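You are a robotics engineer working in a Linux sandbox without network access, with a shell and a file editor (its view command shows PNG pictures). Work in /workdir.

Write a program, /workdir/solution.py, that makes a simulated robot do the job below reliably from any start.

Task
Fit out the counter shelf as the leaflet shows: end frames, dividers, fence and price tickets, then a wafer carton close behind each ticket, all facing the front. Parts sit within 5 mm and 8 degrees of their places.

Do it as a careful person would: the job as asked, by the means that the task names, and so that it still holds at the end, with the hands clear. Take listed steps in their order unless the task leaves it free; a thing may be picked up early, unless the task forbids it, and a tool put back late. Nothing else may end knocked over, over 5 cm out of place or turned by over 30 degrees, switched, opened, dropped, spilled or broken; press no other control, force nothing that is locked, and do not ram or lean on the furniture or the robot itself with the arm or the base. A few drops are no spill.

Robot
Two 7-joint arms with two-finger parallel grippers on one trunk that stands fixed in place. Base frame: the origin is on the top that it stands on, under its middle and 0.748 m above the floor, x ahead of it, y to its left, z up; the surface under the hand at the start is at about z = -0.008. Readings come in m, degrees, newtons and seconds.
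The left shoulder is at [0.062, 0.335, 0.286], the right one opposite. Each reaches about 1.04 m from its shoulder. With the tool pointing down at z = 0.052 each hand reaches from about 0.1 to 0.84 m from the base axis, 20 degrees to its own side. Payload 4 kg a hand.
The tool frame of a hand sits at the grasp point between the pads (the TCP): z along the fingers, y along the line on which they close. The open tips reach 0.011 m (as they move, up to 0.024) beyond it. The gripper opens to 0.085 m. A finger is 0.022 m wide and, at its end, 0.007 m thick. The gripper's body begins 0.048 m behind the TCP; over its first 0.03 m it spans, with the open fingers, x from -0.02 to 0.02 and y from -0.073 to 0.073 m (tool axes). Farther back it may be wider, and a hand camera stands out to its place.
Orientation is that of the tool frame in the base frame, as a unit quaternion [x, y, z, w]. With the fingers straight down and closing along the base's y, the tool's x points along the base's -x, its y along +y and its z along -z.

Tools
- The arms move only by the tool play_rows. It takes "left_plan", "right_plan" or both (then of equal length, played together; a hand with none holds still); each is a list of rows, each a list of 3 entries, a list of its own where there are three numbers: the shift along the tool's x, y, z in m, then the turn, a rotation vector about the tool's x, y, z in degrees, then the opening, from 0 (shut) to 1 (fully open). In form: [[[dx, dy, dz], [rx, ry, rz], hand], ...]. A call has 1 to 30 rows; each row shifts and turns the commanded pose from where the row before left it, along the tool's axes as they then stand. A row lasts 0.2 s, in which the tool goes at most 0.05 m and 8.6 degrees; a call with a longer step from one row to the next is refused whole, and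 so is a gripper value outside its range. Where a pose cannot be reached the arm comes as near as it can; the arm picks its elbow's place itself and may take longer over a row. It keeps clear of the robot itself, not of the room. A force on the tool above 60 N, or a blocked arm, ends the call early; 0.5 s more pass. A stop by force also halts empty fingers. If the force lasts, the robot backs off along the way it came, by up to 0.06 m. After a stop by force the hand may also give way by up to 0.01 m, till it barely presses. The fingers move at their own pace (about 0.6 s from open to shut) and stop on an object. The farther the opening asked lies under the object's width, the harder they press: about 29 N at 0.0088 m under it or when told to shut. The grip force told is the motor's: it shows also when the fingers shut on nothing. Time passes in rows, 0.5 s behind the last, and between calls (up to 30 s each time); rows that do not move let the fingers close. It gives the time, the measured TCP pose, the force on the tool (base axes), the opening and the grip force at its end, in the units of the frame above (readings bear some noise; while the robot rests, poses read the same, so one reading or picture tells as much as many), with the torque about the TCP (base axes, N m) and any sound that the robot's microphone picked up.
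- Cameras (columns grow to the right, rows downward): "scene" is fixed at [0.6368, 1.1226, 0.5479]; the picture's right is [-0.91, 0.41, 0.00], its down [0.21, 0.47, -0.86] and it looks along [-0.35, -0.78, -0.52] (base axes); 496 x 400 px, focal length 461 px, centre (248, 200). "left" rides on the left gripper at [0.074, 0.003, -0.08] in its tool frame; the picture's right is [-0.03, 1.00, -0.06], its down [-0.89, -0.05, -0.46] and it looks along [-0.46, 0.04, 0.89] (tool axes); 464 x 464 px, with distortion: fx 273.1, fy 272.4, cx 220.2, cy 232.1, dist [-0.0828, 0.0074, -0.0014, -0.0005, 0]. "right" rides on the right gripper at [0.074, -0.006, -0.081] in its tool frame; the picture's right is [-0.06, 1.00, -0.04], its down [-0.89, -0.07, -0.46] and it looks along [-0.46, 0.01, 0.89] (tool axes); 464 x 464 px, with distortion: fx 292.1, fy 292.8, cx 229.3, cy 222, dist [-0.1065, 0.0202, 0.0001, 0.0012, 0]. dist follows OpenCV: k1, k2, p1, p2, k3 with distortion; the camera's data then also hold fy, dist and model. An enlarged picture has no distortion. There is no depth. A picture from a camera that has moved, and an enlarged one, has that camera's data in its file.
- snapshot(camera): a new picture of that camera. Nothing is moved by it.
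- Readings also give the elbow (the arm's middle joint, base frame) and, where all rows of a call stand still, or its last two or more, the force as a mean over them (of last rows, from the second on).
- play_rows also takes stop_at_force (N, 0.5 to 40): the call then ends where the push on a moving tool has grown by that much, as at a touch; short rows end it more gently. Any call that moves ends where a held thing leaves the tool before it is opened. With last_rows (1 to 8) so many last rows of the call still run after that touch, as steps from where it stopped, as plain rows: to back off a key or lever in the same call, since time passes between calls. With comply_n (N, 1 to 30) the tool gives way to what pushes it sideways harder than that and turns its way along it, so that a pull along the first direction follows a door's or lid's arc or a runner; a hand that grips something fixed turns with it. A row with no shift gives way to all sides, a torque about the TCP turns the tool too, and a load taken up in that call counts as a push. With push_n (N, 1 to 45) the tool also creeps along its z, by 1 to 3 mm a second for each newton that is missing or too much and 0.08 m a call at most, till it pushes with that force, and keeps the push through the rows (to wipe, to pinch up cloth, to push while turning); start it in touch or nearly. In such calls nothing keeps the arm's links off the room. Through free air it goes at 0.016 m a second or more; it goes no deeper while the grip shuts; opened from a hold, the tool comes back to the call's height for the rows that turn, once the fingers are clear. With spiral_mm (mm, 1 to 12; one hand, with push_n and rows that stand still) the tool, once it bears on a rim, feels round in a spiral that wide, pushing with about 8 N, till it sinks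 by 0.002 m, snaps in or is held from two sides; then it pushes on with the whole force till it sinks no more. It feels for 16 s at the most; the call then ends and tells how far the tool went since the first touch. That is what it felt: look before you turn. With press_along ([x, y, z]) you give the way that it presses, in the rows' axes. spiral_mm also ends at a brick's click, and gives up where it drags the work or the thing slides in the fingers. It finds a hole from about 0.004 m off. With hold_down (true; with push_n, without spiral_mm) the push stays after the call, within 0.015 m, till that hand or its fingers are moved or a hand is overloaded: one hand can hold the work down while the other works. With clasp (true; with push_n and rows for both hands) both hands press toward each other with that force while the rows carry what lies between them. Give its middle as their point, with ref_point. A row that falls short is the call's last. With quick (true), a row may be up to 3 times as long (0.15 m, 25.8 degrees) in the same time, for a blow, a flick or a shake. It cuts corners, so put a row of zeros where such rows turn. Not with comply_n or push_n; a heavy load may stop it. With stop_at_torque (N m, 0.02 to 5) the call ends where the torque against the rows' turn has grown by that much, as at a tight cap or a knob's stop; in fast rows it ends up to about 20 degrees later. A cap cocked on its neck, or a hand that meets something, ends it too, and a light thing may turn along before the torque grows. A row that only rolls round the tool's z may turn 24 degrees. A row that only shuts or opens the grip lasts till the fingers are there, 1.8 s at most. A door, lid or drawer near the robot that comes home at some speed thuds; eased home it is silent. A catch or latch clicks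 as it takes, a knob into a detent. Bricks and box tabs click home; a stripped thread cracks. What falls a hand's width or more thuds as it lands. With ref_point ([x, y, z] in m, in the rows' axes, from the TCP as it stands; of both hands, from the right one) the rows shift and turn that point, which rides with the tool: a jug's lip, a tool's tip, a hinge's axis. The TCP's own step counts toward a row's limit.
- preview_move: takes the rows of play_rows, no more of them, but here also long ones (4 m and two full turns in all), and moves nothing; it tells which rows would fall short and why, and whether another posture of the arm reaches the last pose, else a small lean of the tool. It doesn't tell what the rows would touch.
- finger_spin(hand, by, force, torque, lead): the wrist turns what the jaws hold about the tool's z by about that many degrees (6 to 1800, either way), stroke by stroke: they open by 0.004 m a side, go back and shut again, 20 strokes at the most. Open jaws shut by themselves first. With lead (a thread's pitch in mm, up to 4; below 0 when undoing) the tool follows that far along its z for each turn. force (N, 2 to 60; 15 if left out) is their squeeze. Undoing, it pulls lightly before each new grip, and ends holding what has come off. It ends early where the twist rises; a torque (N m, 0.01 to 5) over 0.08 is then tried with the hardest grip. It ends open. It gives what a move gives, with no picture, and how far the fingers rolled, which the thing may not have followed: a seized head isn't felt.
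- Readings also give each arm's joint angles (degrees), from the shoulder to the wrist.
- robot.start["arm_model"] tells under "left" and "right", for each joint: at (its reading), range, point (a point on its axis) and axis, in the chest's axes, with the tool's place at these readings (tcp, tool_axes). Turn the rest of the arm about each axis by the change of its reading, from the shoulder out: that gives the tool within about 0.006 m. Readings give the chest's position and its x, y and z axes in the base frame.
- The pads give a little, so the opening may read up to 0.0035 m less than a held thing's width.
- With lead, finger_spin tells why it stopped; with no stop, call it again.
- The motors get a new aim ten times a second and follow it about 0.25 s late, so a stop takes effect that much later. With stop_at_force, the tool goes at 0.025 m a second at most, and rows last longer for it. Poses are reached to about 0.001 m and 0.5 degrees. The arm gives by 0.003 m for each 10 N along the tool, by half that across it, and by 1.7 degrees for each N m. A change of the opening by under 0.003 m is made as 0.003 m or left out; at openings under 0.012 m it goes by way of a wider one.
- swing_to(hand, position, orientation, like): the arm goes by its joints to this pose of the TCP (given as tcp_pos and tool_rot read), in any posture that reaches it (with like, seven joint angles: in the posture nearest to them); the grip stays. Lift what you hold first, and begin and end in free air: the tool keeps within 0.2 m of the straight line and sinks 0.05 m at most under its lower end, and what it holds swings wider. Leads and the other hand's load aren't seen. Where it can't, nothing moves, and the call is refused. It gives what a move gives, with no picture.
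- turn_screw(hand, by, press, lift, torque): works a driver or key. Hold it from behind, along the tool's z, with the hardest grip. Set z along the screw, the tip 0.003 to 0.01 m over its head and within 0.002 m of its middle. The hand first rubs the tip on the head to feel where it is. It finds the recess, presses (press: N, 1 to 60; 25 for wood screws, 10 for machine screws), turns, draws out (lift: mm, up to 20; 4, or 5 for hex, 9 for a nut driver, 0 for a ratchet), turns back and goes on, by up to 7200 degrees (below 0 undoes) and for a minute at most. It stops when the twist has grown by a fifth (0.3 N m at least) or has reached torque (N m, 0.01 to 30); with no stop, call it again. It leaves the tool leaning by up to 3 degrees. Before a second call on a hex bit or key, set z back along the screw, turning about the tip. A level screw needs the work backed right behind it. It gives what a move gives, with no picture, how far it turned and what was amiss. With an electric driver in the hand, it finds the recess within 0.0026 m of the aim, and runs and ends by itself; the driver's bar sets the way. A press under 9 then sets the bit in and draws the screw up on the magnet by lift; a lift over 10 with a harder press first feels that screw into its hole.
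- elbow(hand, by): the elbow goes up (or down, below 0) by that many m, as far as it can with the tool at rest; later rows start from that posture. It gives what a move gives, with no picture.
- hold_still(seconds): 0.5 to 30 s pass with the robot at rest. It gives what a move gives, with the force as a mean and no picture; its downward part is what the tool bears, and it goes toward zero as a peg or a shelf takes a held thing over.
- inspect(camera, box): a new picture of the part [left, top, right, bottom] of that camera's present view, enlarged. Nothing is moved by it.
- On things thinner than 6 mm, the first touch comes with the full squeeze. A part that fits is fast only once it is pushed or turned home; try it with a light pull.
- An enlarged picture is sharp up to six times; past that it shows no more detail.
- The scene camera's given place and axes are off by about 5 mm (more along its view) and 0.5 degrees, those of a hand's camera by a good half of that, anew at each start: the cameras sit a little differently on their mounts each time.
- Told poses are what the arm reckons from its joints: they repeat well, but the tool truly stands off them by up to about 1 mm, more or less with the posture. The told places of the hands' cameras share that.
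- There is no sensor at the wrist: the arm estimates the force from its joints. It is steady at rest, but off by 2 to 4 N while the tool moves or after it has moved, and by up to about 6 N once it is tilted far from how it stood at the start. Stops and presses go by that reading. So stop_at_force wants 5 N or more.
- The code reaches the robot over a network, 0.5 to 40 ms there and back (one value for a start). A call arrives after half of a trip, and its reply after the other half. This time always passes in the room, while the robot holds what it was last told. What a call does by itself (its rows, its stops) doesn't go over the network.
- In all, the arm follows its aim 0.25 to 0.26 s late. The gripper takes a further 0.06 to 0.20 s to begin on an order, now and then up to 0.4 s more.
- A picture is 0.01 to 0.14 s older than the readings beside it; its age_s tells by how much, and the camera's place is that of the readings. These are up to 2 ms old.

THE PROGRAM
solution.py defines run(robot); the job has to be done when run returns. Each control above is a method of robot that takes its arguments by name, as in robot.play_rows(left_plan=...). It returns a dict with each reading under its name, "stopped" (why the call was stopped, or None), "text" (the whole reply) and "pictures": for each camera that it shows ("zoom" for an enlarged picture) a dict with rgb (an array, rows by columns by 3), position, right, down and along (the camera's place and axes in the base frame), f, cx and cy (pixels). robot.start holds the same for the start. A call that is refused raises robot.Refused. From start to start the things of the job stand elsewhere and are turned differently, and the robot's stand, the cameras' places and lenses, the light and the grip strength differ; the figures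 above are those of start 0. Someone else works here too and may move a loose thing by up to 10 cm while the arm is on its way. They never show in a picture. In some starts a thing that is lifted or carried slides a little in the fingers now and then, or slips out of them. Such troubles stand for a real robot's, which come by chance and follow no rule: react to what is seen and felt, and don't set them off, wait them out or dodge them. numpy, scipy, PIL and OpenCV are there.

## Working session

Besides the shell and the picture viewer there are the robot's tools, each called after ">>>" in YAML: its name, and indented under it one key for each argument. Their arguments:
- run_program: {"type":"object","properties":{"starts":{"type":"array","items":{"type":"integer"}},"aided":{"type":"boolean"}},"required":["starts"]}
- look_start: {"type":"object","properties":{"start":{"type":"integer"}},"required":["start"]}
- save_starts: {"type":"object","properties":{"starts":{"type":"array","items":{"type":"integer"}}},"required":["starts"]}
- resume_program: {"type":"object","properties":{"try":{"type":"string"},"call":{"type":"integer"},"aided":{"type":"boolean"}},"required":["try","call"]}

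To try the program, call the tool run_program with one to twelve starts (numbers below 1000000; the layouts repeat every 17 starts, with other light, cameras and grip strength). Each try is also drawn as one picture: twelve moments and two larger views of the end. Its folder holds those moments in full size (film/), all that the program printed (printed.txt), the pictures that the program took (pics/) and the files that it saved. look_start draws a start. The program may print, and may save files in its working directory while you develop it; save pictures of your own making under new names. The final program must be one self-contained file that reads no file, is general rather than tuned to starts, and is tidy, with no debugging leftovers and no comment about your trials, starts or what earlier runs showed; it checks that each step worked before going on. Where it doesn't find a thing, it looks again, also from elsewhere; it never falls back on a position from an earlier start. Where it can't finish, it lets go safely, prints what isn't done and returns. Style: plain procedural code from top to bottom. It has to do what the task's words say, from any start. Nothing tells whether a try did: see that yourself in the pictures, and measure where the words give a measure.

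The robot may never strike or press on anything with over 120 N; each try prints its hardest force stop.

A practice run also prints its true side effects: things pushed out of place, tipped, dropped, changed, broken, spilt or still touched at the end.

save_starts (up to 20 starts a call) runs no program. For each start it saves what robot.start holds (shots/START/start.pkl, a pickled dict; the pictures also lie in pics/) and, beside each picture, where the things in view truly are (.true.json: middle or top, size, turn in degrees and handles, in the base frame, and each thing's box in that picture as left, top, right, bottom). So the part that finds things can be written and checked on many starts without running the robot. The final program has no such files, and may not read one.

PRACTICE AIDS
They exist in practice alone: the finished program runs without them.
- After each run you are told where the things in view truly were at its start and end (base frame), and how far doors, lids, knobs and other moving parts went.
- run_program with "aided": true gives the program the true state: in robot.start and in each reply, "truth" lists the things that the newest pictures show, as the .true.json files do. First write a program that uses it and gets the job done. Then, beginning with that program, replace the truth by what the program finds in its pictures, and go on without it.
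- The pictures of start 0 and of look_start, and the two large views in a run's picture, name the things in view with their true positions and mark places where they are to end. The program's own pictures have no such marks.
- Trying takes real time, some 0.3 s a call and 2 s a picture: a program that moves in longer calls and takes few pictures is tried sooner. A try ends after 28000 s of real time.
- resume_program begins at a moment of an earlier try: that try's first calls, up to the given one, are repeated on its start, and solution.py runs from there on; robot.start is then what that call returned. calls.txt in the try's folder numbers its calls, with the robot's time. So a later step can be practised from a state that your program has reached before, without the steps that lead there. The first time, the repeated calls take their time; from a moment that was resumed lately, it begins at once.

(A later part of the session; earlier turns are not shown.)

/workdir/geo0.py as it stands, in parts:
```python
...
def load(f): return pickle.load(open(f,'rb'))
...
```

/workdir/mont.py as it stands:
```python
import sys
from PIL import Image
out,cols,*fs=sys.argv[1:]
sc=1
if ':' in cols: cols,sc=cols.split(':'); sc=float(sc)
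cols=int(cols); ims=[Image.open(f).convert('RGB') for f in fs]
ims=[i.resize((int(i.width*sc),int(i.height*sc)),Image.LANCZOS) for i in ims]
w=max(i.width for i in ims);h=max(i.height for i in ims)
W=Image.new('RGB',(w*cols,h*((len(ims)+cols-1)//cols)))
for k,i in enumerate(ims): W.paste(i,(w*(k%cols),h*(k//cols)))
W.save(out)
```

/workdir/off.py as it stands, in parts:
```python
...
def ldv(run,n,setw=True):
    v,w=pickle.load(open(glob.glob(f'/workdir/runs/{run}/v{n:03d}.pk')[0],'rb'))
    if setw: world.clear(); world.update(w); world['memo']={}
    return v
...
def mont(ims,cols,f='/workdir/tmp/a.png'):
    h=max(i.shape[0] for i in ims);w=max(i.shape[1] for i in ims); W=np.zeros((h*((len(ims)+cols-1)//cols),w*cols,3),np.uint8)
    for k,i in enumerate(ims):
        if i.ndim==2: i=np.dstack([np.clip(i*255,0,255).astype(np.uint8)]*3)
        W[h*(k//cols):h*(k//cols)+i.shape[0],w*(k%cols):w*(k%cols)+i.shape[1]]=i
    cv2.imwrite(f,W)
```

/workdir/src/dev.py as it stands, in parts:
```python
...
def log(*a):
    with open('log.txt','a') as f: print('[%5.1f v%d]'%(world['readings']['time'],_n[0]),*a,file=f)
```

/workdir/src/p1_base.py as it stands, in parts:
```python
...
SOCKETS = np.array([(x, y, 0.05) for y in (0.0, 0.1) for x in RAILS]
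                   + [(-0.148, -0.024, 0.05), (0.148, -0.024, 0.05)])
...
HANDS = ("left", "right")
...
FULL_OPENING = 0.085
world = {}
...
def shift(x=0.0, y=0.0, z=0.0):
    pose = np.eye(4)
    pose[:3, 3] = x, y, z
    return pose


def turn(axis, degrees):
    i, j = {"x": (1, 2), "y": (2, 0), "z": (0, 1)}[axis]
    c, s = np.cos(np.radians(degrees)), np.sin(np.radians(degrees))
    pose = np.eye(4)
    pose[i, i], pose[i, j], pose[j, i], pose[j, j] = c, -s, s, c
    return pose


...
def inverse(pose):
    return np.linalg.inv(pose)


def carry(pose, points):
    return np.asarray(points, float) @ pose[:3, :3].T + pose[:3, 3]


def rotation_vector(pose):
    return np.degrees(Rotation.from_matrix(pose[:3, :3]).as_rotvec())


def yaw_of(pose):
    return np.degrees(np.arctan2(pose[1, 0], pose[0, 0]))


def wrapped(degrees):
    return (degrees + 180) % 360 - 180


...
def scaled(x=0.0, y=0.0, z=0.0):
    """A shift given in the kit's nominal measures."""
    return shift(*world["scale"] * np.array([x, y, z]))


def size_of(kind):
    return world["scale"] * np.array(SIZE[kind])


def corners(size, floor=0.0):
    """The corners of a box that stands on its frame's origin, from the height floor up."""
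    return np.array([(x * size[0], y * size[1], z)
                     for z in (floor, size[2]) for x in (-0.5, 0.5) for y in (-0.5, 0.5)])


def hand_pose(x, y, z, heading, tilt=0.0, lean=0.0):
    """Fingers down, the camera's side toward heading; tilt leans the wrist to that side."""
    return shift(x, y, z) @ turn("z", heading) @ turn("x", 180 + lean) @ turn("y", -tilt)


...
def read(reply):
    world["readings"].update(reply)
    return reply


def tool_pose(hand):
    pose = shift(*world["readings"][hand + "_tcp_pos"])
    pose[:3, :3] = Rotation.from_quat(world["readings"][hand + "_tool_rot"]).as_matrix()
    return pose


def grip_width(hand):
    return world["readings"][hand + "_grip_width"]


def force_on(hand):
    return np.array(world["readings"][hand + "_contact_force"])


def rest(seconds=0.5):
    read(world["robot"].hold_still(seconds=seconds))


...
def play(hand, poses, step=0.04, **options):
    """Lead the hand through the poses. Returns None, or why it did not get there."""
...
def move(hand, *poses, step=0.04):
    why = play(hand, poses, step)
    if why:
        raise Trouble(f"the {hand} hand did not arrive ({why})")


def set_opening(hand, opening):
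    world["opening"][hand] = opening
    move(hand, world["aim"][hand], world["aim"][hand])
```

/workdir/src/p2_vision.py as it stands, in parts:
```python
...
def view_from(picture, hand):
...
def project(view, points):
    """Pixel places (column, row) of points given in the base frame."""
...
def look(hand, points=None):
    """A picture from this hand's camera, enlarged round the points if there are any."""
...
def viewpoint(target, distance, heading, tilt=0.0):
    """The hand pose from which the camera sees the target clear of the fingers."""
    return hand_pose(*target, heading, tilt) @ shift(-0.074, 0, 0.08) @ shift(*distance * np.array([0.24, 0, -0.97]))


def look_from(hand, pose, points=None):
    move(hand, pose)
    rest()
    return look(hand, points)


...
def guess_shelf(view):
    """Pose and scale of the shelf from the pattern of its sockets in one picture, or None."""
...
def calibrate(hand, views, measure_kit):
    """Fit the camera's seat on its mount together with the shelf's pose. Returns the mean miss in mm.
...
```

```bash
cd /workdir; cat src/p2_vision.py; cat src/dev.py; cat src/x1.py; cat off.py; cat tmp/lay.py
```

```text
# ---------------------------------------------------------------- pictures

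def view_from(picture, hand):
    told = np.eye(4)
    told[:3] = np.column_stack([picture[key] for key in ("right", "down", "along", "position")])
    return {"rgb": picture["rgb"], "hand": hand, "told": told, "maps": {},
            "focal": np.array([picture["f"], picture.get("fy", picture["f"])]),
            "centre": np.array([picture["cx"], picture["cy"]]) - 0.5,
            "dist": picture.get("dist"),
            "hands": [(tool_pose(h), grip_width(h)) for h in HANDS]}


def camera_pose(view):
    return view["told"] @ world["mount error"][view["hand"]]


def project(view, points):
    """Pixel places (column, row) of points given in the base frame."""
    local = carry(inverse(camera_pose(view)), points)
    flat = local[..., :2] / np.maximum(local[..., 2:], 1e-3)
    if view["dist"] is not None:
        k1, k2, p1, p2, k3 = view["dist"]
        x, y = np.moveaxis(np.clip(flat, -1.6, 1.6), -1, 0)
        r2 = np.minimum(x * x + y * y, 2.5)
        flat = flat * (1 + r2 * (k1 + r2 * (k2 + r2 * k3)))[..., None] + np.stack(
            [2 * p1 * x * y + p2 * (r2 + 2 * x * x), 2 * p2 * x * y + p1 * (r2 + 2 * y * y)], -1)
    return flat * view["focal"] + view["centre"]


def look(hand, points=None):
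    """A picture from this hand's camera, enlarged round the points if there are any."""
    if points is not None:
        lens = dict(world["lens"][hand], told=tool_pose(hand) @ world["mount"][hand])
        side = lens["rgb"].shape[0]
        pixels = np.clip(project(lens, points), 0, side)
        half = max(np.ptp(pixels, axis=0).max() / 2 + 12, side / 12)
        if half < 0.42 * side:
            middle = np.clip((pixels.min(0) + pixels.max(0)) / 2, half, side - half)
            box = [int(round(v)) for v in (*(middle - half), *(middle + half))]
            return view_from(world["robot"].inspect(camera=hand, box=box)["pictures"]["zoom"], hand)
    return view_from(world["robot"].snapshot(camera=hand)["pictures"][hand], hand)


def viewpoint(target, distance, heading, tilt=0.0):
    """The hand pose from which the camera sees the target clear of the fingers."""
    return hand_pose(*target, heading, tilt) @ shift(-0.074, 0, 0.08) @ shift(*distance * np.array([0.24, 0, -0.97]))


def look_from(hand, pose, points=None):
    move(hand, pose)
    rest()
    return look(hand, points)


def sample(image, pixels):
    return map_coordinates(image, [pixels[..., 1], pixels[..., 0]], order=1, mode="nearest")


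def fill_hull(mask, pixels):
    hull = cv2.convexHull(np.round(np.clip(pixels, -2e4, 2e4) * 8).astype(np.int32))
    cv2.fillConvexPoly(mask, hull, 1, shift=3)


def picture_map(view, name):
    """One figure for each pixel: its brightness, its likeness to a colour, or whether a hand hides it."""
    if name not in view["maps"]:
        r, g, b = np.moveaxis(view["rgb"].astype(np.float32), -1, 0)
        if name == "hidden":
            image = np.zeros(r.shape, np.uint8)
            for pose, opening in view["hands"]:
                for prism in hand_prisms(opening):
                    points = carry(pose, prism.reshape(-1, 3))
                    if carry(inverse(camera_pose(view)), points)[:, 2].min() > 0.004:
                        fill_hull(image, project(view, points))
            image = cv2.dilate(image, np.ones((3, 3), np.uint8), iterations=int(view["focal"][0] / 55))
            image[:2] = image[-2:] = image[:, :2] = image[:, -2:] = 1
        elif name == "bright":
            image = (r + g + b) / 3
        elif name == "black":
            top = np.maximum(np.maximum(r, g), b)
            image = 1 - np.minimum(top / np.percentile(top, 85), 0.75) / 0.75
        else:
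            excess = {"red": r - np.maximum(g, b) - np.maximum(g - b, 0), "yellow": np.minimum(r, g) - b,
                      "green": g - np.maximum(r, b), "purple": 1.5 * (np.minimum(b, 1.5 * r) - g)}[name]
            image = np.maximum(excess / (np.maximum(np.maximum(r, g), b) + 15), 0)
        view["maps"][name] = image.astype(np.float32)
    return view["maps"][name]


def flatten(view, name, middle, half, step):
    """A map of the picture laid onto the level square round middle; columns along x, rows along y."""
    ticks = np.arange(-round(half / step), round(half / step) + 1) * step
    x, y = np.meshgrid(ticks, ticks)
    points = np.stack([x, y, 0 * x], -1) + middle
    return sample(picture_map(view, name), project(view, points)), points


def looked_at(view, height):
    """Where the middle of the picture's free part meets a level plane."""
    camera = camera_pose(view)
    ray = camera[:3, :3] @ np.r_[(np.array([0.5, 0.4]) * view["rgb"].shape[0] - view["centre"]) / view["focal"], 1]
    return camera[:3, 3] + ray * (height - camera[2, 3]) / ray[2]


# ---------------------------------------------------------------- finding the shelf

def rim_likeness(image, step):
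    """How much each place of a flattened picture looks like the bright rim of a socket."""
    inner, outer = world["scale"] * RIM_INNER, world["scale"] * RIM_OUTER
    ticks = np.arange(-round(0.009 / step), round(0.009 / step) + 1) * step
    radius = np.hypot(*np.meshgrid(ticks, ticks))
    disc = (radius < outer + 0.002).astype(np.float32)
    disc /= disc.sum()
    rim = np.clip((radius - inner) / 0.001 + 0.5, 0, 1) * np.clip((outer - radius) / 0.001 + 0.5, 0, 1)
    rim -= (rim * disc).sum()
    spread = cv2.filter2D(image ** 2, -1, disc) - cv2.filter2D(image, -1, disc) ** 2
    return cv2.filter2D(image, -1, rim * disc) / np.sqrt((np.abs(spread) + 9) * (rim ** 2 * disc).sum())


def guess_shelf(view):
    """Pose and scale of the shelf from the pattern of its sockets in one picture, or None."""
    height = world["counter"] + SOCKETS[0, 2] * world["scale"]
    image, points = flatten(view, "bright", looked_at(view, height), 0.36, 0.001)
    likeness = rim_likeness(image, 0.001)
    peaks = (likeness == maximum_filter(likeness, 11)) & (likeness > 0.35)
    rims = (points[peaks] @ (1, 1j, 0))[np.argsort(-likeness[peaks])[:60]]
    pattern = SOCKETS @ (1, 1j, 0)
    most, best = 8, None
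    for a, b in itertools.permutations(rims, 2):
        factor = (b - a) / (pattern[2] - pattern[0])
        if 0.82 < abs(factor) < 1.18:
            for first in (0, 1, 2, 5, 6, 7):
                gaps = np.abs((a + factor * (pattern - pattern[first]))[:, None] - rims)
                hit = gaps.min(1) < 0.005
                if hit.sum() > most and hit[10:].any():
                    most, best = hit.sum(), np.polyfit(pattern[hit], rims[gaps.argmin(1)[hit]], 1)
    if best is None:
        return None
    factor, origin = best
    return shift(origin.real, origin.imag, world["counter"]) @ turn("z", np.angle(factor, deg=True)), abs(factor)


def find_rims(view, search):
    """The numbers and pixel places of the sockets seen within search of where they should be."""
    angles = np.linspace(0, 2 * np.pi, 48, endpoint=False)
    spokes = np.column_stack([np.cos(angles), np.sin(angles), 0 * angles])
    numbers, pixels = [], []
    for number, middle in enumerate(carry(world["shelf"], world["scale"] * SOCKETS)):
        if sample(picture_map(view, "hidden"), project(view, middle + 0.008 * spokes)).any():
            continue
        image, points = flatten(view, "bright", middle, search + 0.009, 0.0003)
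        likeness = rim_likeness(image, 0.0003)[30:-30, 30:-30]
        if likeness.max() < 0.55:
            continue
        middle = points[30:-30, 30:-30].reshape(-1, 3)[likeness.argmax()]
        offset = 0
        for radius, sign in ((RIM_INNER, 1), (RIM_OUTER, -1)):
            radii = radius * world["scale"] + np.linspace(-0.001, 0.001, 41)
            profiles = sample(picture_map(view, "bright"), project(view, middle + radii[:, None, None] * spokes))
            slopes = sign * gaussian_filter1d(profiles, 5, axis=0, order=1, mode="nearest")
            offset = offset + radii[slopes.argmax(0)] @ spokes / len(spokes)
        numbers.append(number)
        pixels.append(project(view, middle + offset))
    return np.array(numbers, int), np.reshape(pixels, (-1, 2))


def rim_misses(view, numbers, pixels, shelf):
    """How far, in millimetres, the sighted sockets lie from those of a shelf at this pose."""
    points = carry(shelf, world["scale"] * SOCKETS[numbers])
    distance = length(points - view["told"][:3, 3])[:, None]
    return (1000 * (project(view, points) - pixels) * distance / view["focal"]).ravel()


def calibrate(hand, views, measure_kit):
    """Fit the camera's seat on its mount together with the shelf's pose. Returns the mean miss in mm.

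    The arm's own error at each picture is fitted as well, and held small.
    """
    stiffness = np.r_[[20] * 3, [12] * 3, [0] * 5 if measure_kit else [50, 50, 120, 30, 1e4],
                      np.tile([170] * 3 + [50] * 3, len(views))]
    for search in (0.011, 0.003):
        sightings = [(view, *find_rims(view, search)) for view in views]
        if sum(len(numbers) >= 4 for _, numbers, _ in sightings) < 4:
            return np.inf
        shelf, scale = world["shelf"], world["scale"]

        def misses(x):
            world["mount error"][hand] = nudge(x)
            world["shelf"] = shelf @ nudge([*x[6:9], 0, 0, x[9]])
            world["scale"] = scale + x[10]
            return np.concatenate([stiffness * x] + [
                rim_misses(*sighting, world["shelf"] @ nudge(arm_error))
                for sighting, arm_error in zip(sightings, x[11:].reshape(-1, 6))])

        best = least_squares(misses, np.zeros(len(stiffness)), loss="soft_l1", f_scale=0.2, x_scale=1e-3).x
        miss = np.abs(misses(best)).mean()
    return miss


# ---- development wrapper
import pickle as _pk, time as _tm, traceback as _tb
np.set_printoptions(precision=4,suppress=True,linewidth=170)
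_n=[0]
_look=look
def look(hand,points=None):
    v=_look(hand,points); _n[0]+=1
    w={k:x for k,x in world.items() if k not in('robot','lens','readings','memo')}
    _pk.dump((dict(v,maps={}),w),open('v%03d.pk'%_n[0],'wb')); v['n']=_n[0]
    return v
def log(*a):
    with open('log.txt','a') as f: print('[%5.1f v%d]'%(world['readings']['time'],_n[0]),*a,file=f)
def begin(robot):
    world.clear()
    world.update({"robot": robot, "readings": dict(robot.start), "scale": 1.0, "counter": -0.005,
                  "mount error": {hand: np.eye(4) for hand in HANDS}})
    world["aim"] = {hand: tool_pose(hand) for hand in HANDS}
    world["opening"] = {hand: FULL_OPENING for hand in HANDS}
    world["lens"] = {hand: look(hand) for hand in HANDS}
    world["mount"] = {hand: inverse(tool_pose(hand)) @ world["lens"][hand]["told"] for hand in HANDS}
def run(robot):
    begin(robot); t0=_tm.time()
    for h in HANDS:
        p=world['aim'][h].copy(); p[2,3]=max(p[2,3],0.34); move(h,p)
    move('right',hand_pose(0.2,-0.05,0.34,180))
    v=look_from('left',hand_pose(0.34,0.36,0.32,135))
    world['shelf'],world['scale']=guess_shelf(v)
    log('guess',world['shelf'][:3,3],yaw_of(world['shelf']),world['scale'])
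    def lf(h,p,pts=None):
        v=look_from(h,p,pts); log(h,world['readings'][h+'_joint angles'],world['readings'][h+'_elbow']); return v
    yaw=yaw_of(world['shelf']); S=carry(world['shelf'],world['scale']*SOCKETS); mid=S.mean(0)
    vs=[v]+[lf('left',viewpoint(mid,0.33,yaw+a,t),S) for a,t in((270,-15),(180,20),(180,-10),(90,5))]
    e=calibrate('left',vs,True); world['counter']=world['shelf'][2,3]
    log('cal',e,world['shelf'][:3,3],yaw_of(world['shelf']),world['scale'],world['mount error']['left'][:3,3]*1000,rotation_vector(world['mount error']['left']))
    B=carry(world['shelf']@scaled(-0.3,0.03,0.03),(0,0,0))
    lf('left',viewpoint(B,0.33,yaw+180,-10))
    lf('left',viewpoint(B,0.34,yaw+270,12))
    move('left',hand_pose(0.45,0.58,0.33,45))
    mid=S[[3,4,8,9]].mean(0); keep=world['shelf']
    vs=[lf('right',viewpoint(mid,0.33,yaw+a,t),S[[2,3,4,7,8,9,11]]) for a,t in((-10,25),(270,0),(170,-15),(90,10))]
    e=calibrate('right',vs,False)
    log('cal',e,(world['shelf'][:3,3]-keep[:3,3])*1000,yaw_of(world['shelf']),world['scale'],world['mount error']['right'][:3,3]*1000,rotation_vector(world['mount error']['right']))
    T=np.array([0.12,0.15,0.06]); P=T+corners((0.2,0.2,0.04))
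    lf('right',viewpoint(T,0.34,-45,15),P)
    lf('right',viewpoint(T+[0.02,-0.02,0],0.34,45,0),P)
    lf('right',viewpoint(T,0.34,178,15),P)
    log('real',_tm.time()-t0)
import glob,pickle,sys,time
for f in sorted(glob.glob('/workdir/src/p[0-9]_*.py')): exec(compile(open(f).read(),f,'exec'))
np.set_printoptions(precision=4,suppress=True,linewidth=170)
def ldv(run,n,setw=True):
    v,w=pickle.load(open(glob.glob(f'/workdir/runs/{run}/v{n:03d}.pk')[0],'rb'))
    if setw: world.clear(); world.update(w); world['memo']={}
    return v
def draw(v,polys,k=2,im=None,col=(0,255,255),hid=False):
    if im is None:
        im=v['rgb'][:,:,::-1].copy()
        if hid: im[picture_map(v,'hidden')>0,0]=150
        im=cv2.resize(im,None,fx=k,fy=k,interpolation=cv2.INTER_CUBIC)
    for P in polys:
        uv=(project(v,np.atleast_2d(P))+0.5)*k-0.5
        if len(uv)==1: cv2.circle(im,tuple(np.round(uv[0]*16).astype(int)),16,col,-1,cv2.LINE_AA,4)
        else: cv2.polylines(im,[np.round(uv*16).astype(np.int32)],False,col,1,cv2.LINE_AA,4)
    return im
def mont(ims,cols,f='/workdir/tmp/a.png'):
    h=max(i.shape[0] for i in ims);w=max(i.shape[1] for i in ims); W=np.zeros((h*((len(ims)+cols-1)//cols),w*cols,3),np.uint8)
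    for k,i in enumerate(ims):
        if i.ndim==2: i=np.dstack([np.clip(i*255,0,255).astype(np.uint8)]*3)
        W[h*(k//cols):h*(k//cols)+i.shape[0],w*(k%cols):w*(k%cols)+i.shape[1]]=i
    cv2.imwrite(f,W)
import json,numpy as np
def things(i):
    seen={}
    for c in ['scene','left','right']:
        for t in json.load(open(f'/workdir/shots/{i}/pics/000_{c}.true.json'))['things']: seen[(t['name'],tuple(t['centre']))]=t
    return list(seen.values())
def layout(i):
    T=things(i); sh=[t for t in T if t['name']=='counter shelf'][0]; s=sh['size'][0]/0.336; z=sh['foot_top_z'][0]
    a=np.radians(sh['yaw']); O=np.array(sh['centre'][:2])-0.032*s*np.array([-np.sin(a),np.cos(a)])
    C=[t for t in T if 'carton' in t['name']]; b=np.radians(np.mean([t['yaw']%180 for t in T if 'carton' in t['name'] or 'ticket' in t['name']])-180)
    c=np.mean([t['centre'][:2] for t in C],0)
    return s,z,O,a,c,b,T
if __name__=='__main__':
  for i in range(17):
    s,z,O,a,c,b,T=layout(i); R=lambda a:np.array([[np.cos(a),-np.sin(a)],[np.sin(a),np.cos(a)]])
    pk=[O+s*R(a)@[x,-0.054] for x in(-.117,-.039,.039,.117)]; tk=[c+s*R(b)@[x,y] for y in(-.0975,-.1425) for x in(-.045,.045)]
    L=np.array([.06,.33]);Rr=np.array([.06,-.33]); n=lambda P,B:[int(1000*np.linalg.norm(p-B)) for p in P]
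    print(i,round(s,3),'pk L',n(pk,L),'R',n(pk,Rr),'tk L',n(tk,L),'base rel outer tk',(R(b).T@(L-tk[2])*1000).round(),'flip',[t['name'][0] for t in T if 'ticket' in t['name'] and t['yaw']>0])
    if i in(8,10): print([(t['name'][:9],(R(b).T@(np.array(t['centre'][:2])-c)/s*1000).round().tolist()) for t in T if 'carton' in t['name'] or 'ticket' in t['name'] or 'insert' in t['name']])
```

View /workdir/start0/pics/000_scene.png

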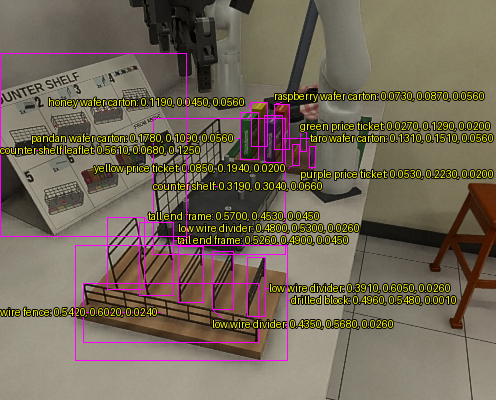

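```bash
cd /workdir; cat > tmp/v1.py <<'E'
exec(open('/workdir/off.py').read())
ims=[]
for n in (3,4,5,6,7,8,9,10,14,15,16,12):
    v=ldv('008_start1',n); ims.append(cv2.resize(v['rgb'][:,:,::-1],(464,464)))
    print(n,v['rgb'].shape,v['focal'])
mont(ims,4)
E
python3 tmp/v1.py; cat shots/0/pics/000_scene.true.json | head -60; cat runs/008_start1/log.txt
```

```text
3 (464, 464, 3) [257.5 257.6]
4 (464, 464, 3) [396.8 396.8]
5 (464, 464, 3) [421. 421.]
6 (464, 464, 3) [392. 392.]
7 (464, 464, 3) [369.8 369.8]
8 (464, 464, 3) [257.5 257.6]
9 (464, 464, 3) [257.5 257.6]
10 (464, 464, 3) [852.4 852.4]
14 (464, 464, 3) [449.3 449.3]
15 (464, 464, 3) [443.5 443.5]
16 (464, 464, 3) [510.9 510.9]
12 (464, 464, 3) [657.8 657.8]
{"time_s": 0.0, "things": [{"name": "counter shelf", "centre": [0.319, 0.304, 0.066], "size": [0.324, 0.177, 0.149], "yaw": -134.0, "tilt": 0, "foot_top_z": [-0.008, 0.141], "box": [153, 118, 285, 254]}, {"name": "wire fence", "centre": [0.542, 0.602, 0.024], "size": [0.289, 0.004, 0.057], "yaw": -40.0, "tilt": 2, "foot_top_z": [-0.004, 0.053], "box": [83, 283, 258, 342]}, {"name": "tall end frame", "centre": [0.57, 0.453, 0.045], "size": [0.1, 0.004, 0.098], "yaw": -130.0, "tilt": 3, "foot_top_z": [-0.004, 0.094], "box": [107, 217, 144, 289]}, {"name": "tall end frame", "centre": [0.526, 0.49, 0.045], "size": [0.1, 0.004, 0.098], "yaw": -130.0, "tilt": 3, "foot_top_z": [-0.004, 0.094], "box": [139, 222, 173, 295]}, {"name": "low wire divider", "centre": [0.48, 0.53, 0.026], "size": [0.1, 0.004, 0.06], "yaw": -130.0, "tilt": 2, "foot_top_z": [-0.004, 0.056], "box": [178, 246, 203, 302]}, {"name": "low wire divider", "centre": [0.435, 0.568, 0.026], "size": [0.1, 0.004, 0.06], "yaw": -130.0, "tilt": 2, "foot_top_z": [-0.004, 0.056], "box": [212, 251, 233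, 309]}, {"name": "low wire divider", "centre": [0.391, 0.605, 0.026], "size": [0.1, 0.004, 0.06], "yaw": -130.0, "tilt": 2, "foot_top_z": [-0.004, 0.056], "box": [247, 257, 265, 316]}, {"name": "raspberry wafer carton", "centre": [0.073, 0.087, 0.056], "size": [0.058, 0.029, 0.121], "yaw": 48.0, "tilt": 0, "foot_top_z": [-0.004, 0.117], "box": [274, 104, 289, 149]}, {"name": "yellow price ticket", "centre": [0.085, 0.194, 0.02], "size": [0.058, 0.003, 0.048], "yaw": 48.0, "tilt": 0, "foot_top_z": [-0.004, 0.044], "box": [292, 144, 299, 165]}, {"name": "honey wafer carton", "centre": [0.119, 0.045, 0.056], "size": [0.058, 0.029, 0.121], "yaw": 48.0, "tilt": 0, "foot_top_z": [-0.004, 0.117], "box": [251, 102, 267, 146]}, {"name": "green price ticket", "centre": [0.027, 0.129, 0.02], "size": [0.058, 0.003, 0.048], "yaw": 48.0, "tilt": 0, "foot_top_z": [-0.004, 0.044], "box": [300, 132, 306, 151]}, {"name": "pandan wafer carton", "centre": [0.178, 0.109, 0.056], "size": [0.058, 0.029, 0.121], "yaw": -132.0, "tilt": 0, "foot_top_z": [-0.004, 0.117], "box": [240, 112, 258, 159]}, {"name": "purple price ticket", "centre": [0.053, 0.223, 0.02], "size": [0.058, 0.003, 0.048], "yaw": 48.0, "tilt": 0, "foot_top_z": [-0.004, 0.044], "box": [309, 146, 315, 167]}, {"name": "taro wafer carton", "centre": [0.131, 0.151, 0.056], "size": [0.058, 0.029, 0.121], "yaw": -133.0, "tilt": 0, "foot_top_z": [-0.004, 0.117], "box": [264, 115, 282, 162]}, {"name": "counter shelf leaflet", "centre": [0.561, 0.068, 0.125], "size": [0.42, 0.193, 0.265], "yaw": -147.0, "tilt": 0, "foot_top_z": [-0.008, 0.257], "box": [0, 53, 186, 236]}, {"name": "drilled block", "centre": [0.496, 0.548, 0.001], "size": [0.183, 0.309, 0.017], "yaw": -130.0, "tilt": 0, "foot_top_z": [-0.008, 0.009], "box": [75, 245, 287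, 360]}]}[  7.0 v3] guess [ 0.3266  0.3497 -0.005 ] -131.19663935686847 1.082837374884362
[ 10.1 v4] left [28.3, 16.3, 19.8, 94.5, 2.5, 83.0, -148.0] [0.1689, 0.2779, 0.689]
[ 15.0 v5] left [-14.2, 21.2, 6.0, 90.3, -11.9, 86.5, -26.3] [0.2071, 0.3731, 0.678]
[ 17.4 v6] left [1.0, -6.0, -14.2, 116.7, 8.2, 64.7, -67.0] [0.015, 0.3361, 0.7039]
[ 21.5 v7] left [0.9, 6.2, -6.6, 104.0, 3.6, 73.9, 32.7] [0.1049, 0.3349, 0.7039]
[ 21.5 v7] cal 0.029590441577762555 [ 0.3245  0.3498 -0.0011] -131.4319816857116 1.0670382623595696 [-1.7228 -0.3237 -2.0923] [-0.1109 -0.0129  0.2534]
[ 26.4 v8] left [-9.9, 24.5, 17.4, 84.0, -3.7, 63.4, -22.1] [0.233, 0.3661, 0.6678]
[ 30.6 v9] left [-19.5, 32.2, 33.1, 74.1, -29.5, 79.4, -84.7] [0.2719, 0.4121, 0.6398]
[ 36.9 v10] right [72.1, 18.0, -15.8, 99.5, 30.8, 49.7, 115.0] [0.1052, -0.209, 0.6859]
[ 41.6 v11] right [66.9, 42.2, -3.6, 47.7, 2.7, 90.4, 69.3] [0.176, -0.0719, 0.598]
[ 45.9 v12] right [88.6, 24.9, 19.9, 82.2, -0.3, 61.4, -32.3] [0.07, -0.1508, 0.6672]
[ 49.8 v13] right [72.5, 38.8, 31.0, 59.4, -28.8, 86.7, -86.7] [0.1459, -0.0781, 0.612]
[ 49.8 v13] cal 0.018417452050386852 [ 0.0365  0.3253 -0.0669] -131.41385748709754 1.0670382542046626 [ 1.2213  0.1018 -2.6906] [-0.0582  0.0323 -0.1816]
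[ 53.5 v14] right [90.1, 16.0, 31.9, 93.2, -24.0, 70.9, -96.8] [0.0662, -0.211, 0.6888]
[ 58.4 v15] right [88.8, 23.2, 14.7, 77.2, -6.0, 80.6, -29.3] [0.0689, -0.163, 0.672]
[ 63.5 v16] right [93.4, 27.2, -12.0, 74.9, 20.1, 83.5, 70.3] [0.0541, -0.1389, 0.661]
[ 63.5 v16] real 53.337236642837524
```

View /workdir/tmp/a.png

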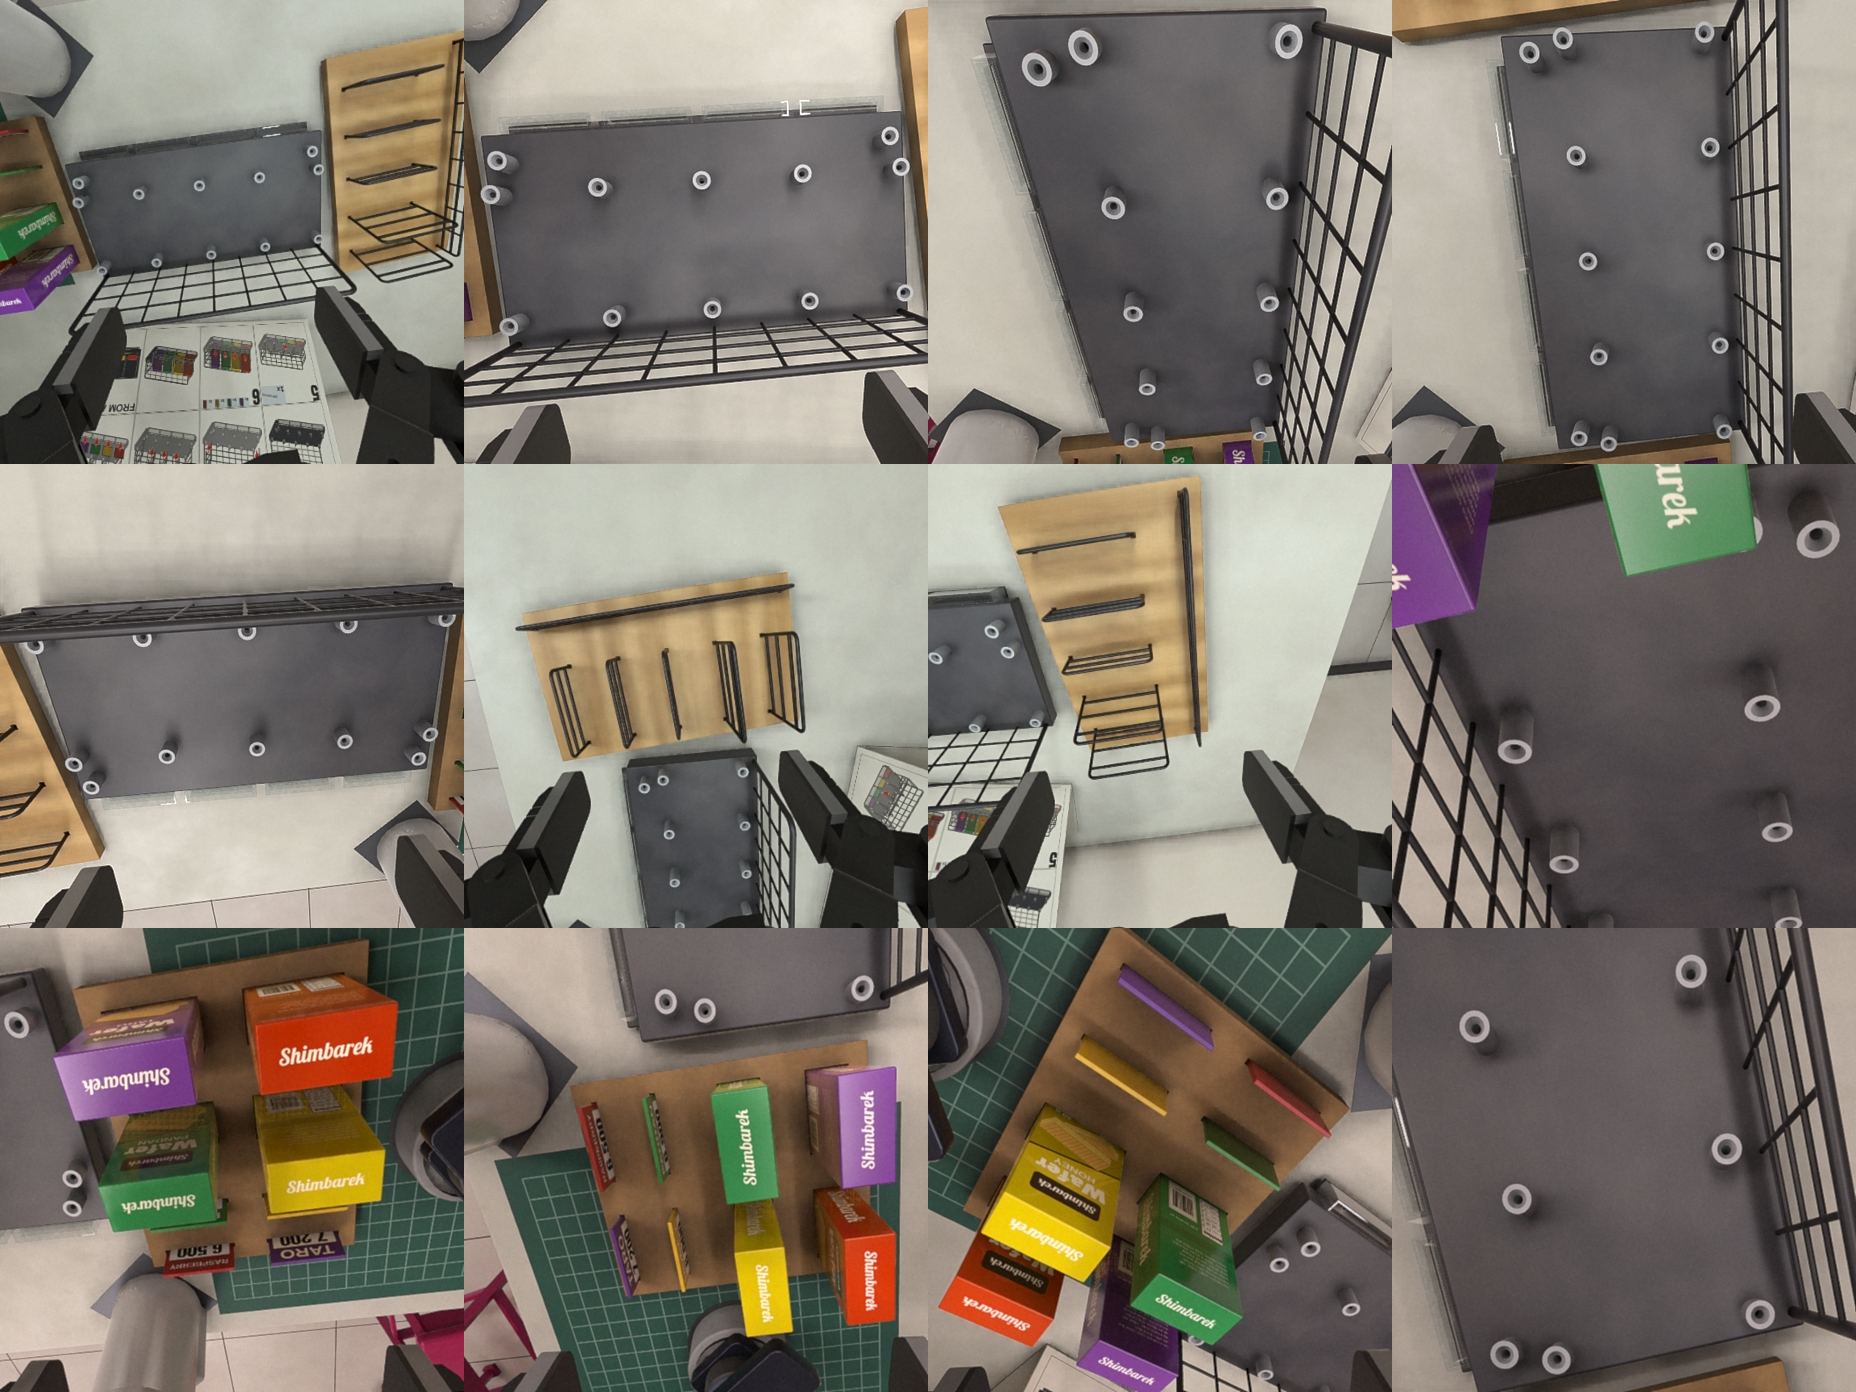

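```bash
cd /workdir; ls runs/003_start0/pics runs/004_start0/pics runs/005_start0/pics runs/006_start0/pics runs/002_start0/pics | head -150 | tr '\n' ' '
```

```text
runs/002_start0/pics: 000_left.json 000_left.png 000_right.json 000_right.png 000_scene.json 000_scene.png  runs/003_start0/pics: 000_left.json 000_left.png 000_right.json 000_right.png 000_scene.json 000_scene.png 003_left.json 003_left.png 004_zoom.json 004_zoom.png 005_zoom.json 005_zoom.png 006_zoom.json 006_zoom.png 007_zoom.json 007_zoom.png 008_zoom.json 008_zoom.png 011_left.json 011_left.png 012_zoom.json 012_zoom.png 013_zoom.json 013_zoom.png 014_zoom.json 014_zoom.png 017_left.json 017_left.png 018_zoom.json 018_zoom.png 019_zoom.json 019_zoom.png 020_zoom.json 020_zoom.png  runs/004_start0/pics: 000_left.json 000_left.png 000_right.json 000_right.png 000_scene.json 000_scene.png 008_right.json 008_right.png 011_zoom.json 011_zoom.png 015_zoom.json 015_zoom.png 018_zoom.json 018_zoom.png 022_zoom.json 022_zoom.png 026_zoom.json 026_zoom.png 029_zoom.json 029_zoom.png 035_zoom.json 035_zoom.png 036_right.json 036_right.png 044_left.json 044_left.png 050_right.json 050_right.png 051_zoom.json 051_zoom.png 056_right.json 056_right.png 057_zoom.json 057_zoom.png 061_right.json 061_right.png 062_zoom.json 062_zoom.png  runs/005_start0/pics: 000_left.json 000_left.png 000_right.json 000_right.png 000_scene.json 000_scene.png 005_left.json 005_left.png 006_zoom.json 006_zoom.png 007_zoom.json 007_zoom.png 008_zoom.json 008_zoom.png 012_left.json 012_left.png 013_zoom.json 013_zoom.png 014_zoom.json 014_zoom.png 015_zoom.json 015_zoom.png 019_left.json 019_left.png 020_zoom.json 020_zoom.png 021_zoom.json 021_zoom.png 024_left.json 024_left.png 025_zoom.json 025_zoom.png 026_zoom.json 026_zoom.png 030_left.json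 030_left.png 031_zoom.json 031_zoom.png 032_zoom.json 032_zoom.png 036_left.json 036_left.png 037_zoom.json 037_zoom.png 038_zoom.json 038_zoom.png 042_left.json 042_left.png 043_zoom.json 043_zoom.png 044_zoom.json 044_zoom.png 047_left.json 047_left.png 048_zoom.json 048_zoom.png 049_zoom.json 049_zoom.png 050_zoom.json 050_zoom.png 054_left.json 054_left.png 055_zoom.json 055_zoom.png 056_zoom.json 
```

```bash
cd /workdir; python3 mont.py tmp/a.png 4 runs/003_start0/pics/00[3-8]*.png runs/003_start0/pics/01[1-2]*.png
```

```text
(no output)
```

View /workdir/tmp/a.png

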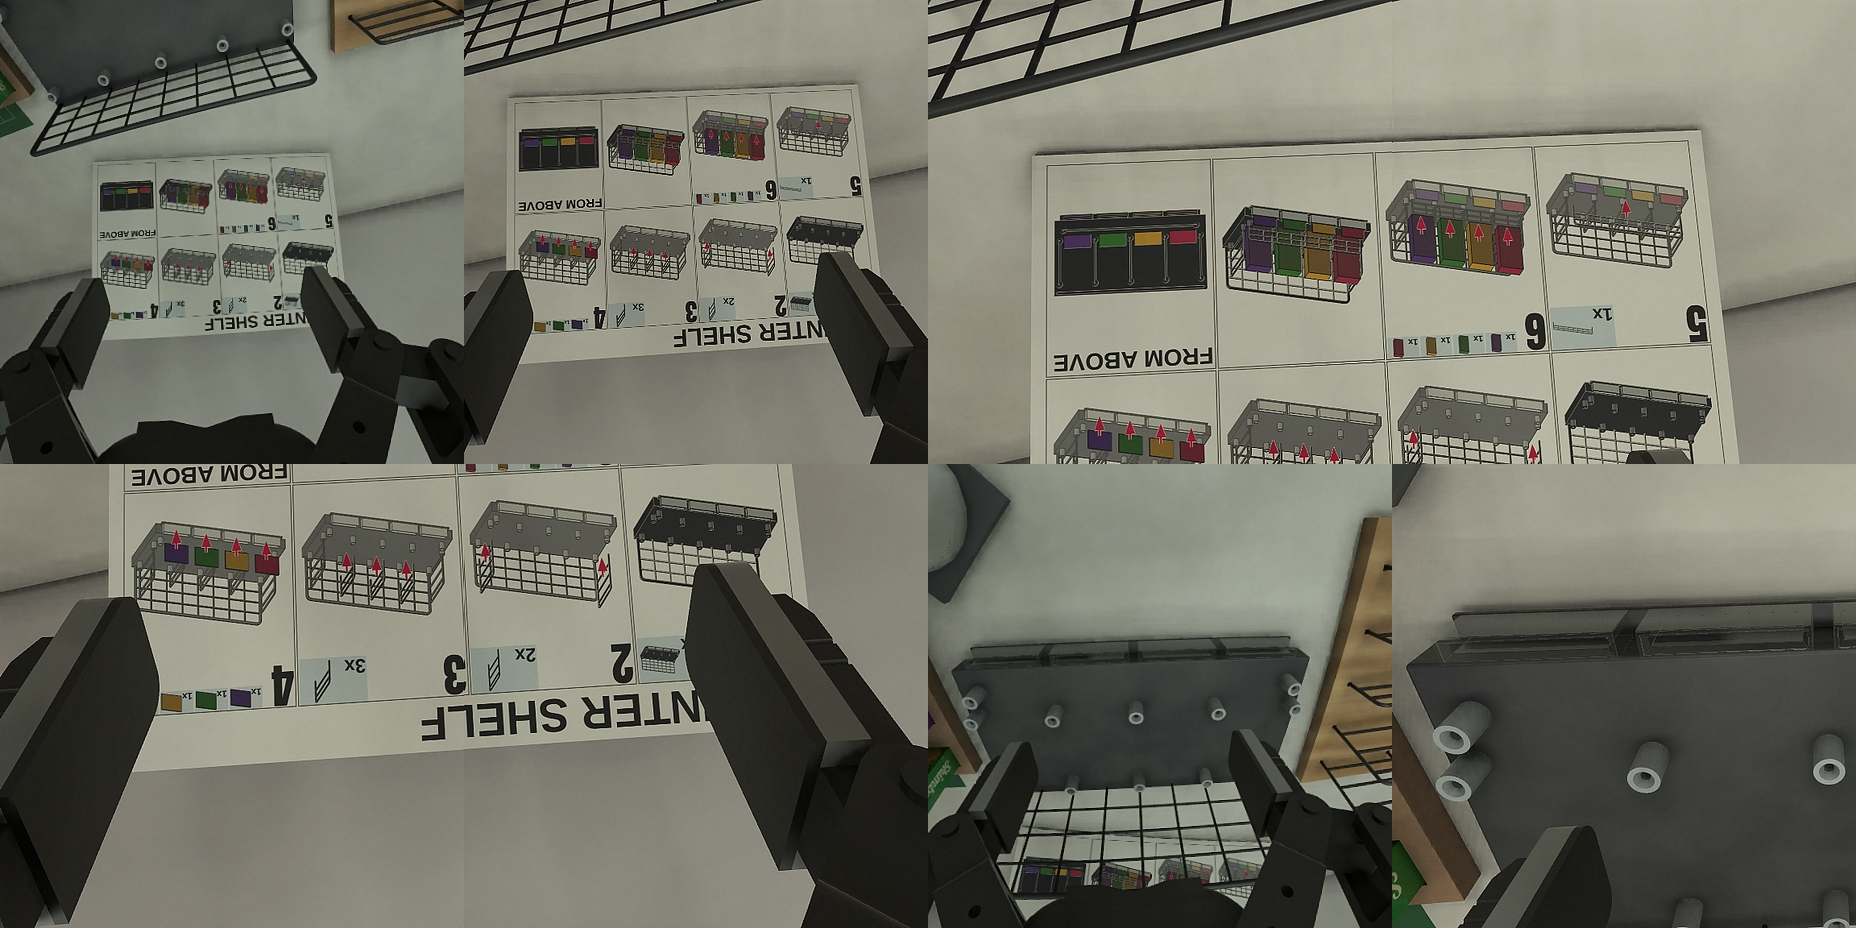

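```bash
cd /workdir; python3 - <<'E'
import json
for i in range(17):
    d=json.load(open(f'shots/{i}/pics/000_scene.json')); print(i,{k:(v if not isinstance(v,list) else [round(x,3) for x in v]) for k,v in d.items() if k in('position','along','f','cx','cy','dist')})
E
cat > src/x2.py <<'E'
def begin(robot):
    world.clear()
    world.update({"robot": robot, "readings": dict(robot.start), "scale": 1.0, "counter": -0.005,
                  "mount error": {hand: np.eye(4) for hand in HANDS+('scene',)}})
    world["aim"] = {hand: tool_pose(hand) for hand in HANDS}
    world["opening"] = {hand: FULL_OPENING for hand in HANDS}
    world["lens"] = {hand: look(hand) for hand in HANDS+('scene',)}
    world["mount"] = {hand: inverse(tool_pose(hand)) @ world["lens"][hand]["told"] for hand in HANDS}
def run(robot):
    T=robot.start['truth']; log0=str(T)[:600]
    if isinstance(T,dict): T=T.get('things',T)
    begin(robot); t0=_tm.time(); log(log0)
    for h in HANDS:
        p=world['aim'][h].copy(); p[2,3]=max(p[2,3],0.34); move(h,p)
    move('right',hand_pose(0.2,-0.05,0.34,180))
    v=look_from('left',hand_pose(0.34,0.36,0.32,135))
    world['shelf'],world['scale']=guess_shelf(v)
    yaw=yaw_of(world['shelf']); S=carry(world['shelf'],world['scale']*SOCKETS)
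    vs=[v]
    for x,d,a,t in ((0,0.3,270,-15),(0.11,0.25,180,0),(-0.11,0.25,180,0),(0,0.4,180,20),(0,0.3,90,5)):
        vs.append(look_from('left',viewpoint(carry(world['shelf'],(x,0.04,0.05)),d,yaw+a,t),S))
    e=calibrate('left',vs,True); world['counter']=world['shelf'][2,3]
    log('cal',e,world['shelf'][:3,3],yaw_of(world['shelf']),world['scale'],world['mount error']['left'][:3,3]*1000,rotation_vector(world['mount error']['left']))
    S=carry(world['shelf'],world['scale']*SOCKETS); look('scene',S)
    s=world['scale']; H='left'
    fr=[t for t in T if 'frame' in t['name']]; dv=[t for t in T if 'divider' in t['name']]; fe=[t for t in T if 'fence' in t['name']]
    jobs=[(fr[0],'end frame',0.156),(fr[1],'end frame',-0.156),(dv[0],'divider',0.078),(dv[1],'divider',0),(dv[2],'divider',-0.078),(fe[0],'fence',None)]
    def st(tag,why=None): 
        log(tag,why,'z',round(1000*(tool_pose(H)[2,3]-world['counter'])/s,1),'F',force_on(H),'T',world['readings'][H+'_wrist_torque'],'w',grip_width(H),world['readings'][H+'_grip_force'],[l for l in world['readings']['text'].split('\n') if not l.startswith(('left_','right_','chest','time'))])
    for t,kind,x in jobs:
        y=t['yaw']; y=y if abs(wrapped(y-10))<90 else y+180
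        P=shift(*t['centre'][:2],world['counter']+0.004*s)@turn('z',y)
        hgt=size_of(kind)[2]-0.004; G=hand_pose(0,0,hgt,0); log(kind,'grip h',hgt/s)
        world['opening'][H]=0.03
        move(H,shift(z=0.2-hgt)@P@G); 
        move(H,shift(z=0.04)@P@G); rest(); look(H,carry(P,corners(size_of(kind)))); look('scene',carry(P,corners(size_of(kind))))
        st('down',play(H,[P@G],stop_at_force=8))
        set_opening(H,0); rest(); st('shut')
        st('lift',play(H,[shift(z=0.025)@P@G],step=0.006))
        st('up',play(H,[shift(z=0.19)@P@G])); rest()
        pts=lambda: carry(tool_pose(H)@inverse(G),corners(size_of(kind)+0.01,-0.02))
        look(H,pts()); look('scene',pts())
        Q=world['shelf']@(scaled(x,0.05,0.05)@turn('z',90) if x is not None else scaled(0,-0.024,0.05)@turn('z',180))
        st('over',play(H,[shift(z=0.14)@Q@G,shift(z=0.01)@Q@shift(y=0.014)@G])); rest()
        look(H,pts()); look('scene',pts())
        st('hover',play(H,[shift(z=0.005)@Q@G])); rest()
        look(H,pts()); look('scene',pts())
        for k in range(1,15):
            why=play(H,[shift(z=0.002-0.002*k)@Q@G],stop_at_force=15); st('in %d foot %.1f'%(k,1000*(tool_pose(H)[2,3]-hgt-world['counter'])/s),why)
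            if why or abs(force_on(H)[2])>25: break
        look('scene',pts())
        set_opening(H,0.013); rest(); st('open')
        move(H,shift(z=0.04)@world['aim'][H],step=0.01); rest(); look('scene',carry(Q,corners(size_of(kind),-0.02)))
        p=world['aim'][H].copy(); p[2,3]=0.22; move(H,p); rest(); look(H,carry(Q,corners(size_of(kind),-0.02)))
    log('real',_tm.time()-t0)
E
python3 - <<'E'
import re
p='/workdir/src/p2_vision.py'; s=open(p).read()
a=s.index('def look(hand, points=None):'); b=s.index('def viewpoint')
s=s[:a]+'''def look(camera, points=None):
    """A picture from this camera, enlarged round the points if there are any."""
    if points is not None:
        lens = dict(world["lens"][camera])
        if camera in HANDS:
            lens["told"] = tool_pose(camera) @ world["mount"][camera]
        whole = np.array(lens["rgb"].shape[1::-1])
        pixels = np.clip(project(lens, points), 0, whole)
        share = max(((np.ptp(pixels, axis=0) + 16) / whole).max(), 1 / 6)
        if share < 0.84:
            half = share * whole / 2
            middle = np.clip((pixels.min(0) + pixels.max(0)) / 2, half, whole - half)
            box = [int(round(v)) for v in (*(middle - half), *(middle + half))]
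            return view_from(world["robot"].inspect(camera=camera, box=box)["pictures"]["zoom"], camera)
    return view_from(world["robot"].snapshot(camera=camera)["pictures"][camera], camera)


'''+s[b:]
s=s.replace('def view_from(picture, hand):','def view_from(picture, camera):').replace('"hand": hand, "told"','"camera": camera, "told"').replace('world["mount error"][view["hand"]]','world["mount error"][view["camera"]]')
open(p,'w').write(s)
p='/workdir/off.py'; s=open(p).read()
s=s.replace("    if setw:","    v.setdefault('camera',v.get('hand'))\n    if setw:")
open(p,'w').write(s)
E
cd src; cat p1_base.py p2_vision.py dev.py x2.py > ../solution.py
```

```text
0 {'position': [0.637, 1.123, 0.548], 'along': [-0.353, -0.779, -0.518], 'f': 461.3, 'cx': 248.0, 'cy': 200.0}
1 {'position': [0.596, 1.198, 0.452], 'along': [-0.253, -0.88, -0.401], 'f': 465.0, 'cx': 248.0, 'cy': 200.0}
2 {'position': [0.538, 1.232, 0.389], 'along': [-0.19, -0.922, -0.337], 'f': 462.4, 'cx': 248.0, 'cy': 200.0}
3 {'position': [-0.331, -0.165, 0.431], 'along': [0.725, 0.575, -0.379], 'f': 457.0, 'cx': 248.0, 'cy': 200.0}
4 {'position': [0.695, 1.275, 0.38], 'along': [-0.288, -0.914, -0.287], 'f': 465.2, 'cx': 248.0, 'cy': 200.0}
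5 {'position': [0.795, 1.183, 0.501], 'along': [-0.472, -0.777, -0.417], 'f': 480.9, 'cx': 248.0, 'cy': 200.0}
6 {'position': [0.622, 1.244, 0.39], 'along': [-0.245, -0.915, -0.321], 'f': 461.0, 'cx': 248.0, 'cy': 200.0}
7 {'position': [0.682, 1.109, 0.471], 'along': [-0.33, -0.836, -0.439], 'f': 450.2, 'cx': 248.0, 'cy': 200.0}
8 {'position': [0.968, 1.007, 0.383], 'along': [-0.637, -0.692, -0.338], 'f': 383.9, 'cx': 248.0, 'cy': 200.0}
9 {'position': [0.656, 1.202, 0.464], 'along': [-0.289, -0.86, -0.422], 'f': 478.4, 'cx': 248.0, 'cy': 200.0}
10 {'position': [0.956, 0.959, 0.365], 'along': [-0.725, -0.619, -0.303], 'f': 427.0, 'cx': 248.0, 'cy': 200.0}
11 {'position': [0.251, 1.21, 0.482], 'along': [0.028, -0.911, -0.412], 'f': 451.3, 'cx': 248.0, 'cy': 200.0}
12 {'position': [0.906, 1.427, 0.549], 'along': [-0.4, -0.84, -0.366], 'f': 549.5, 'cx': 248.0, 'cy': 200.0}
13 {'position': [0.95, 1.476, 0.524], 'along': [-0.44, -0.841, -0.314], 'f': 549.5, 'cx': 248.0, 'cy': 200.0}
14 {'position': [0.663, 1.521, 0.586], 'along': [-0.225, -0.894, -0.388], 'f': 549.5, 'cx': 248.0, 'cy': 200.0}
15 {'position': [0.605, 1.2, 0.446], 'along': [-0.248, -0.894, -0.373], 'f': 451.4, 'cx': 248.0, 'cy': 200.0}
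16 {'position': [0.784, 1.108, 0.341], 'along': [-0.51, -0.82, -0.26], 'f': 451.7, 'cx': 248.0, 'cy': 200.0}
```

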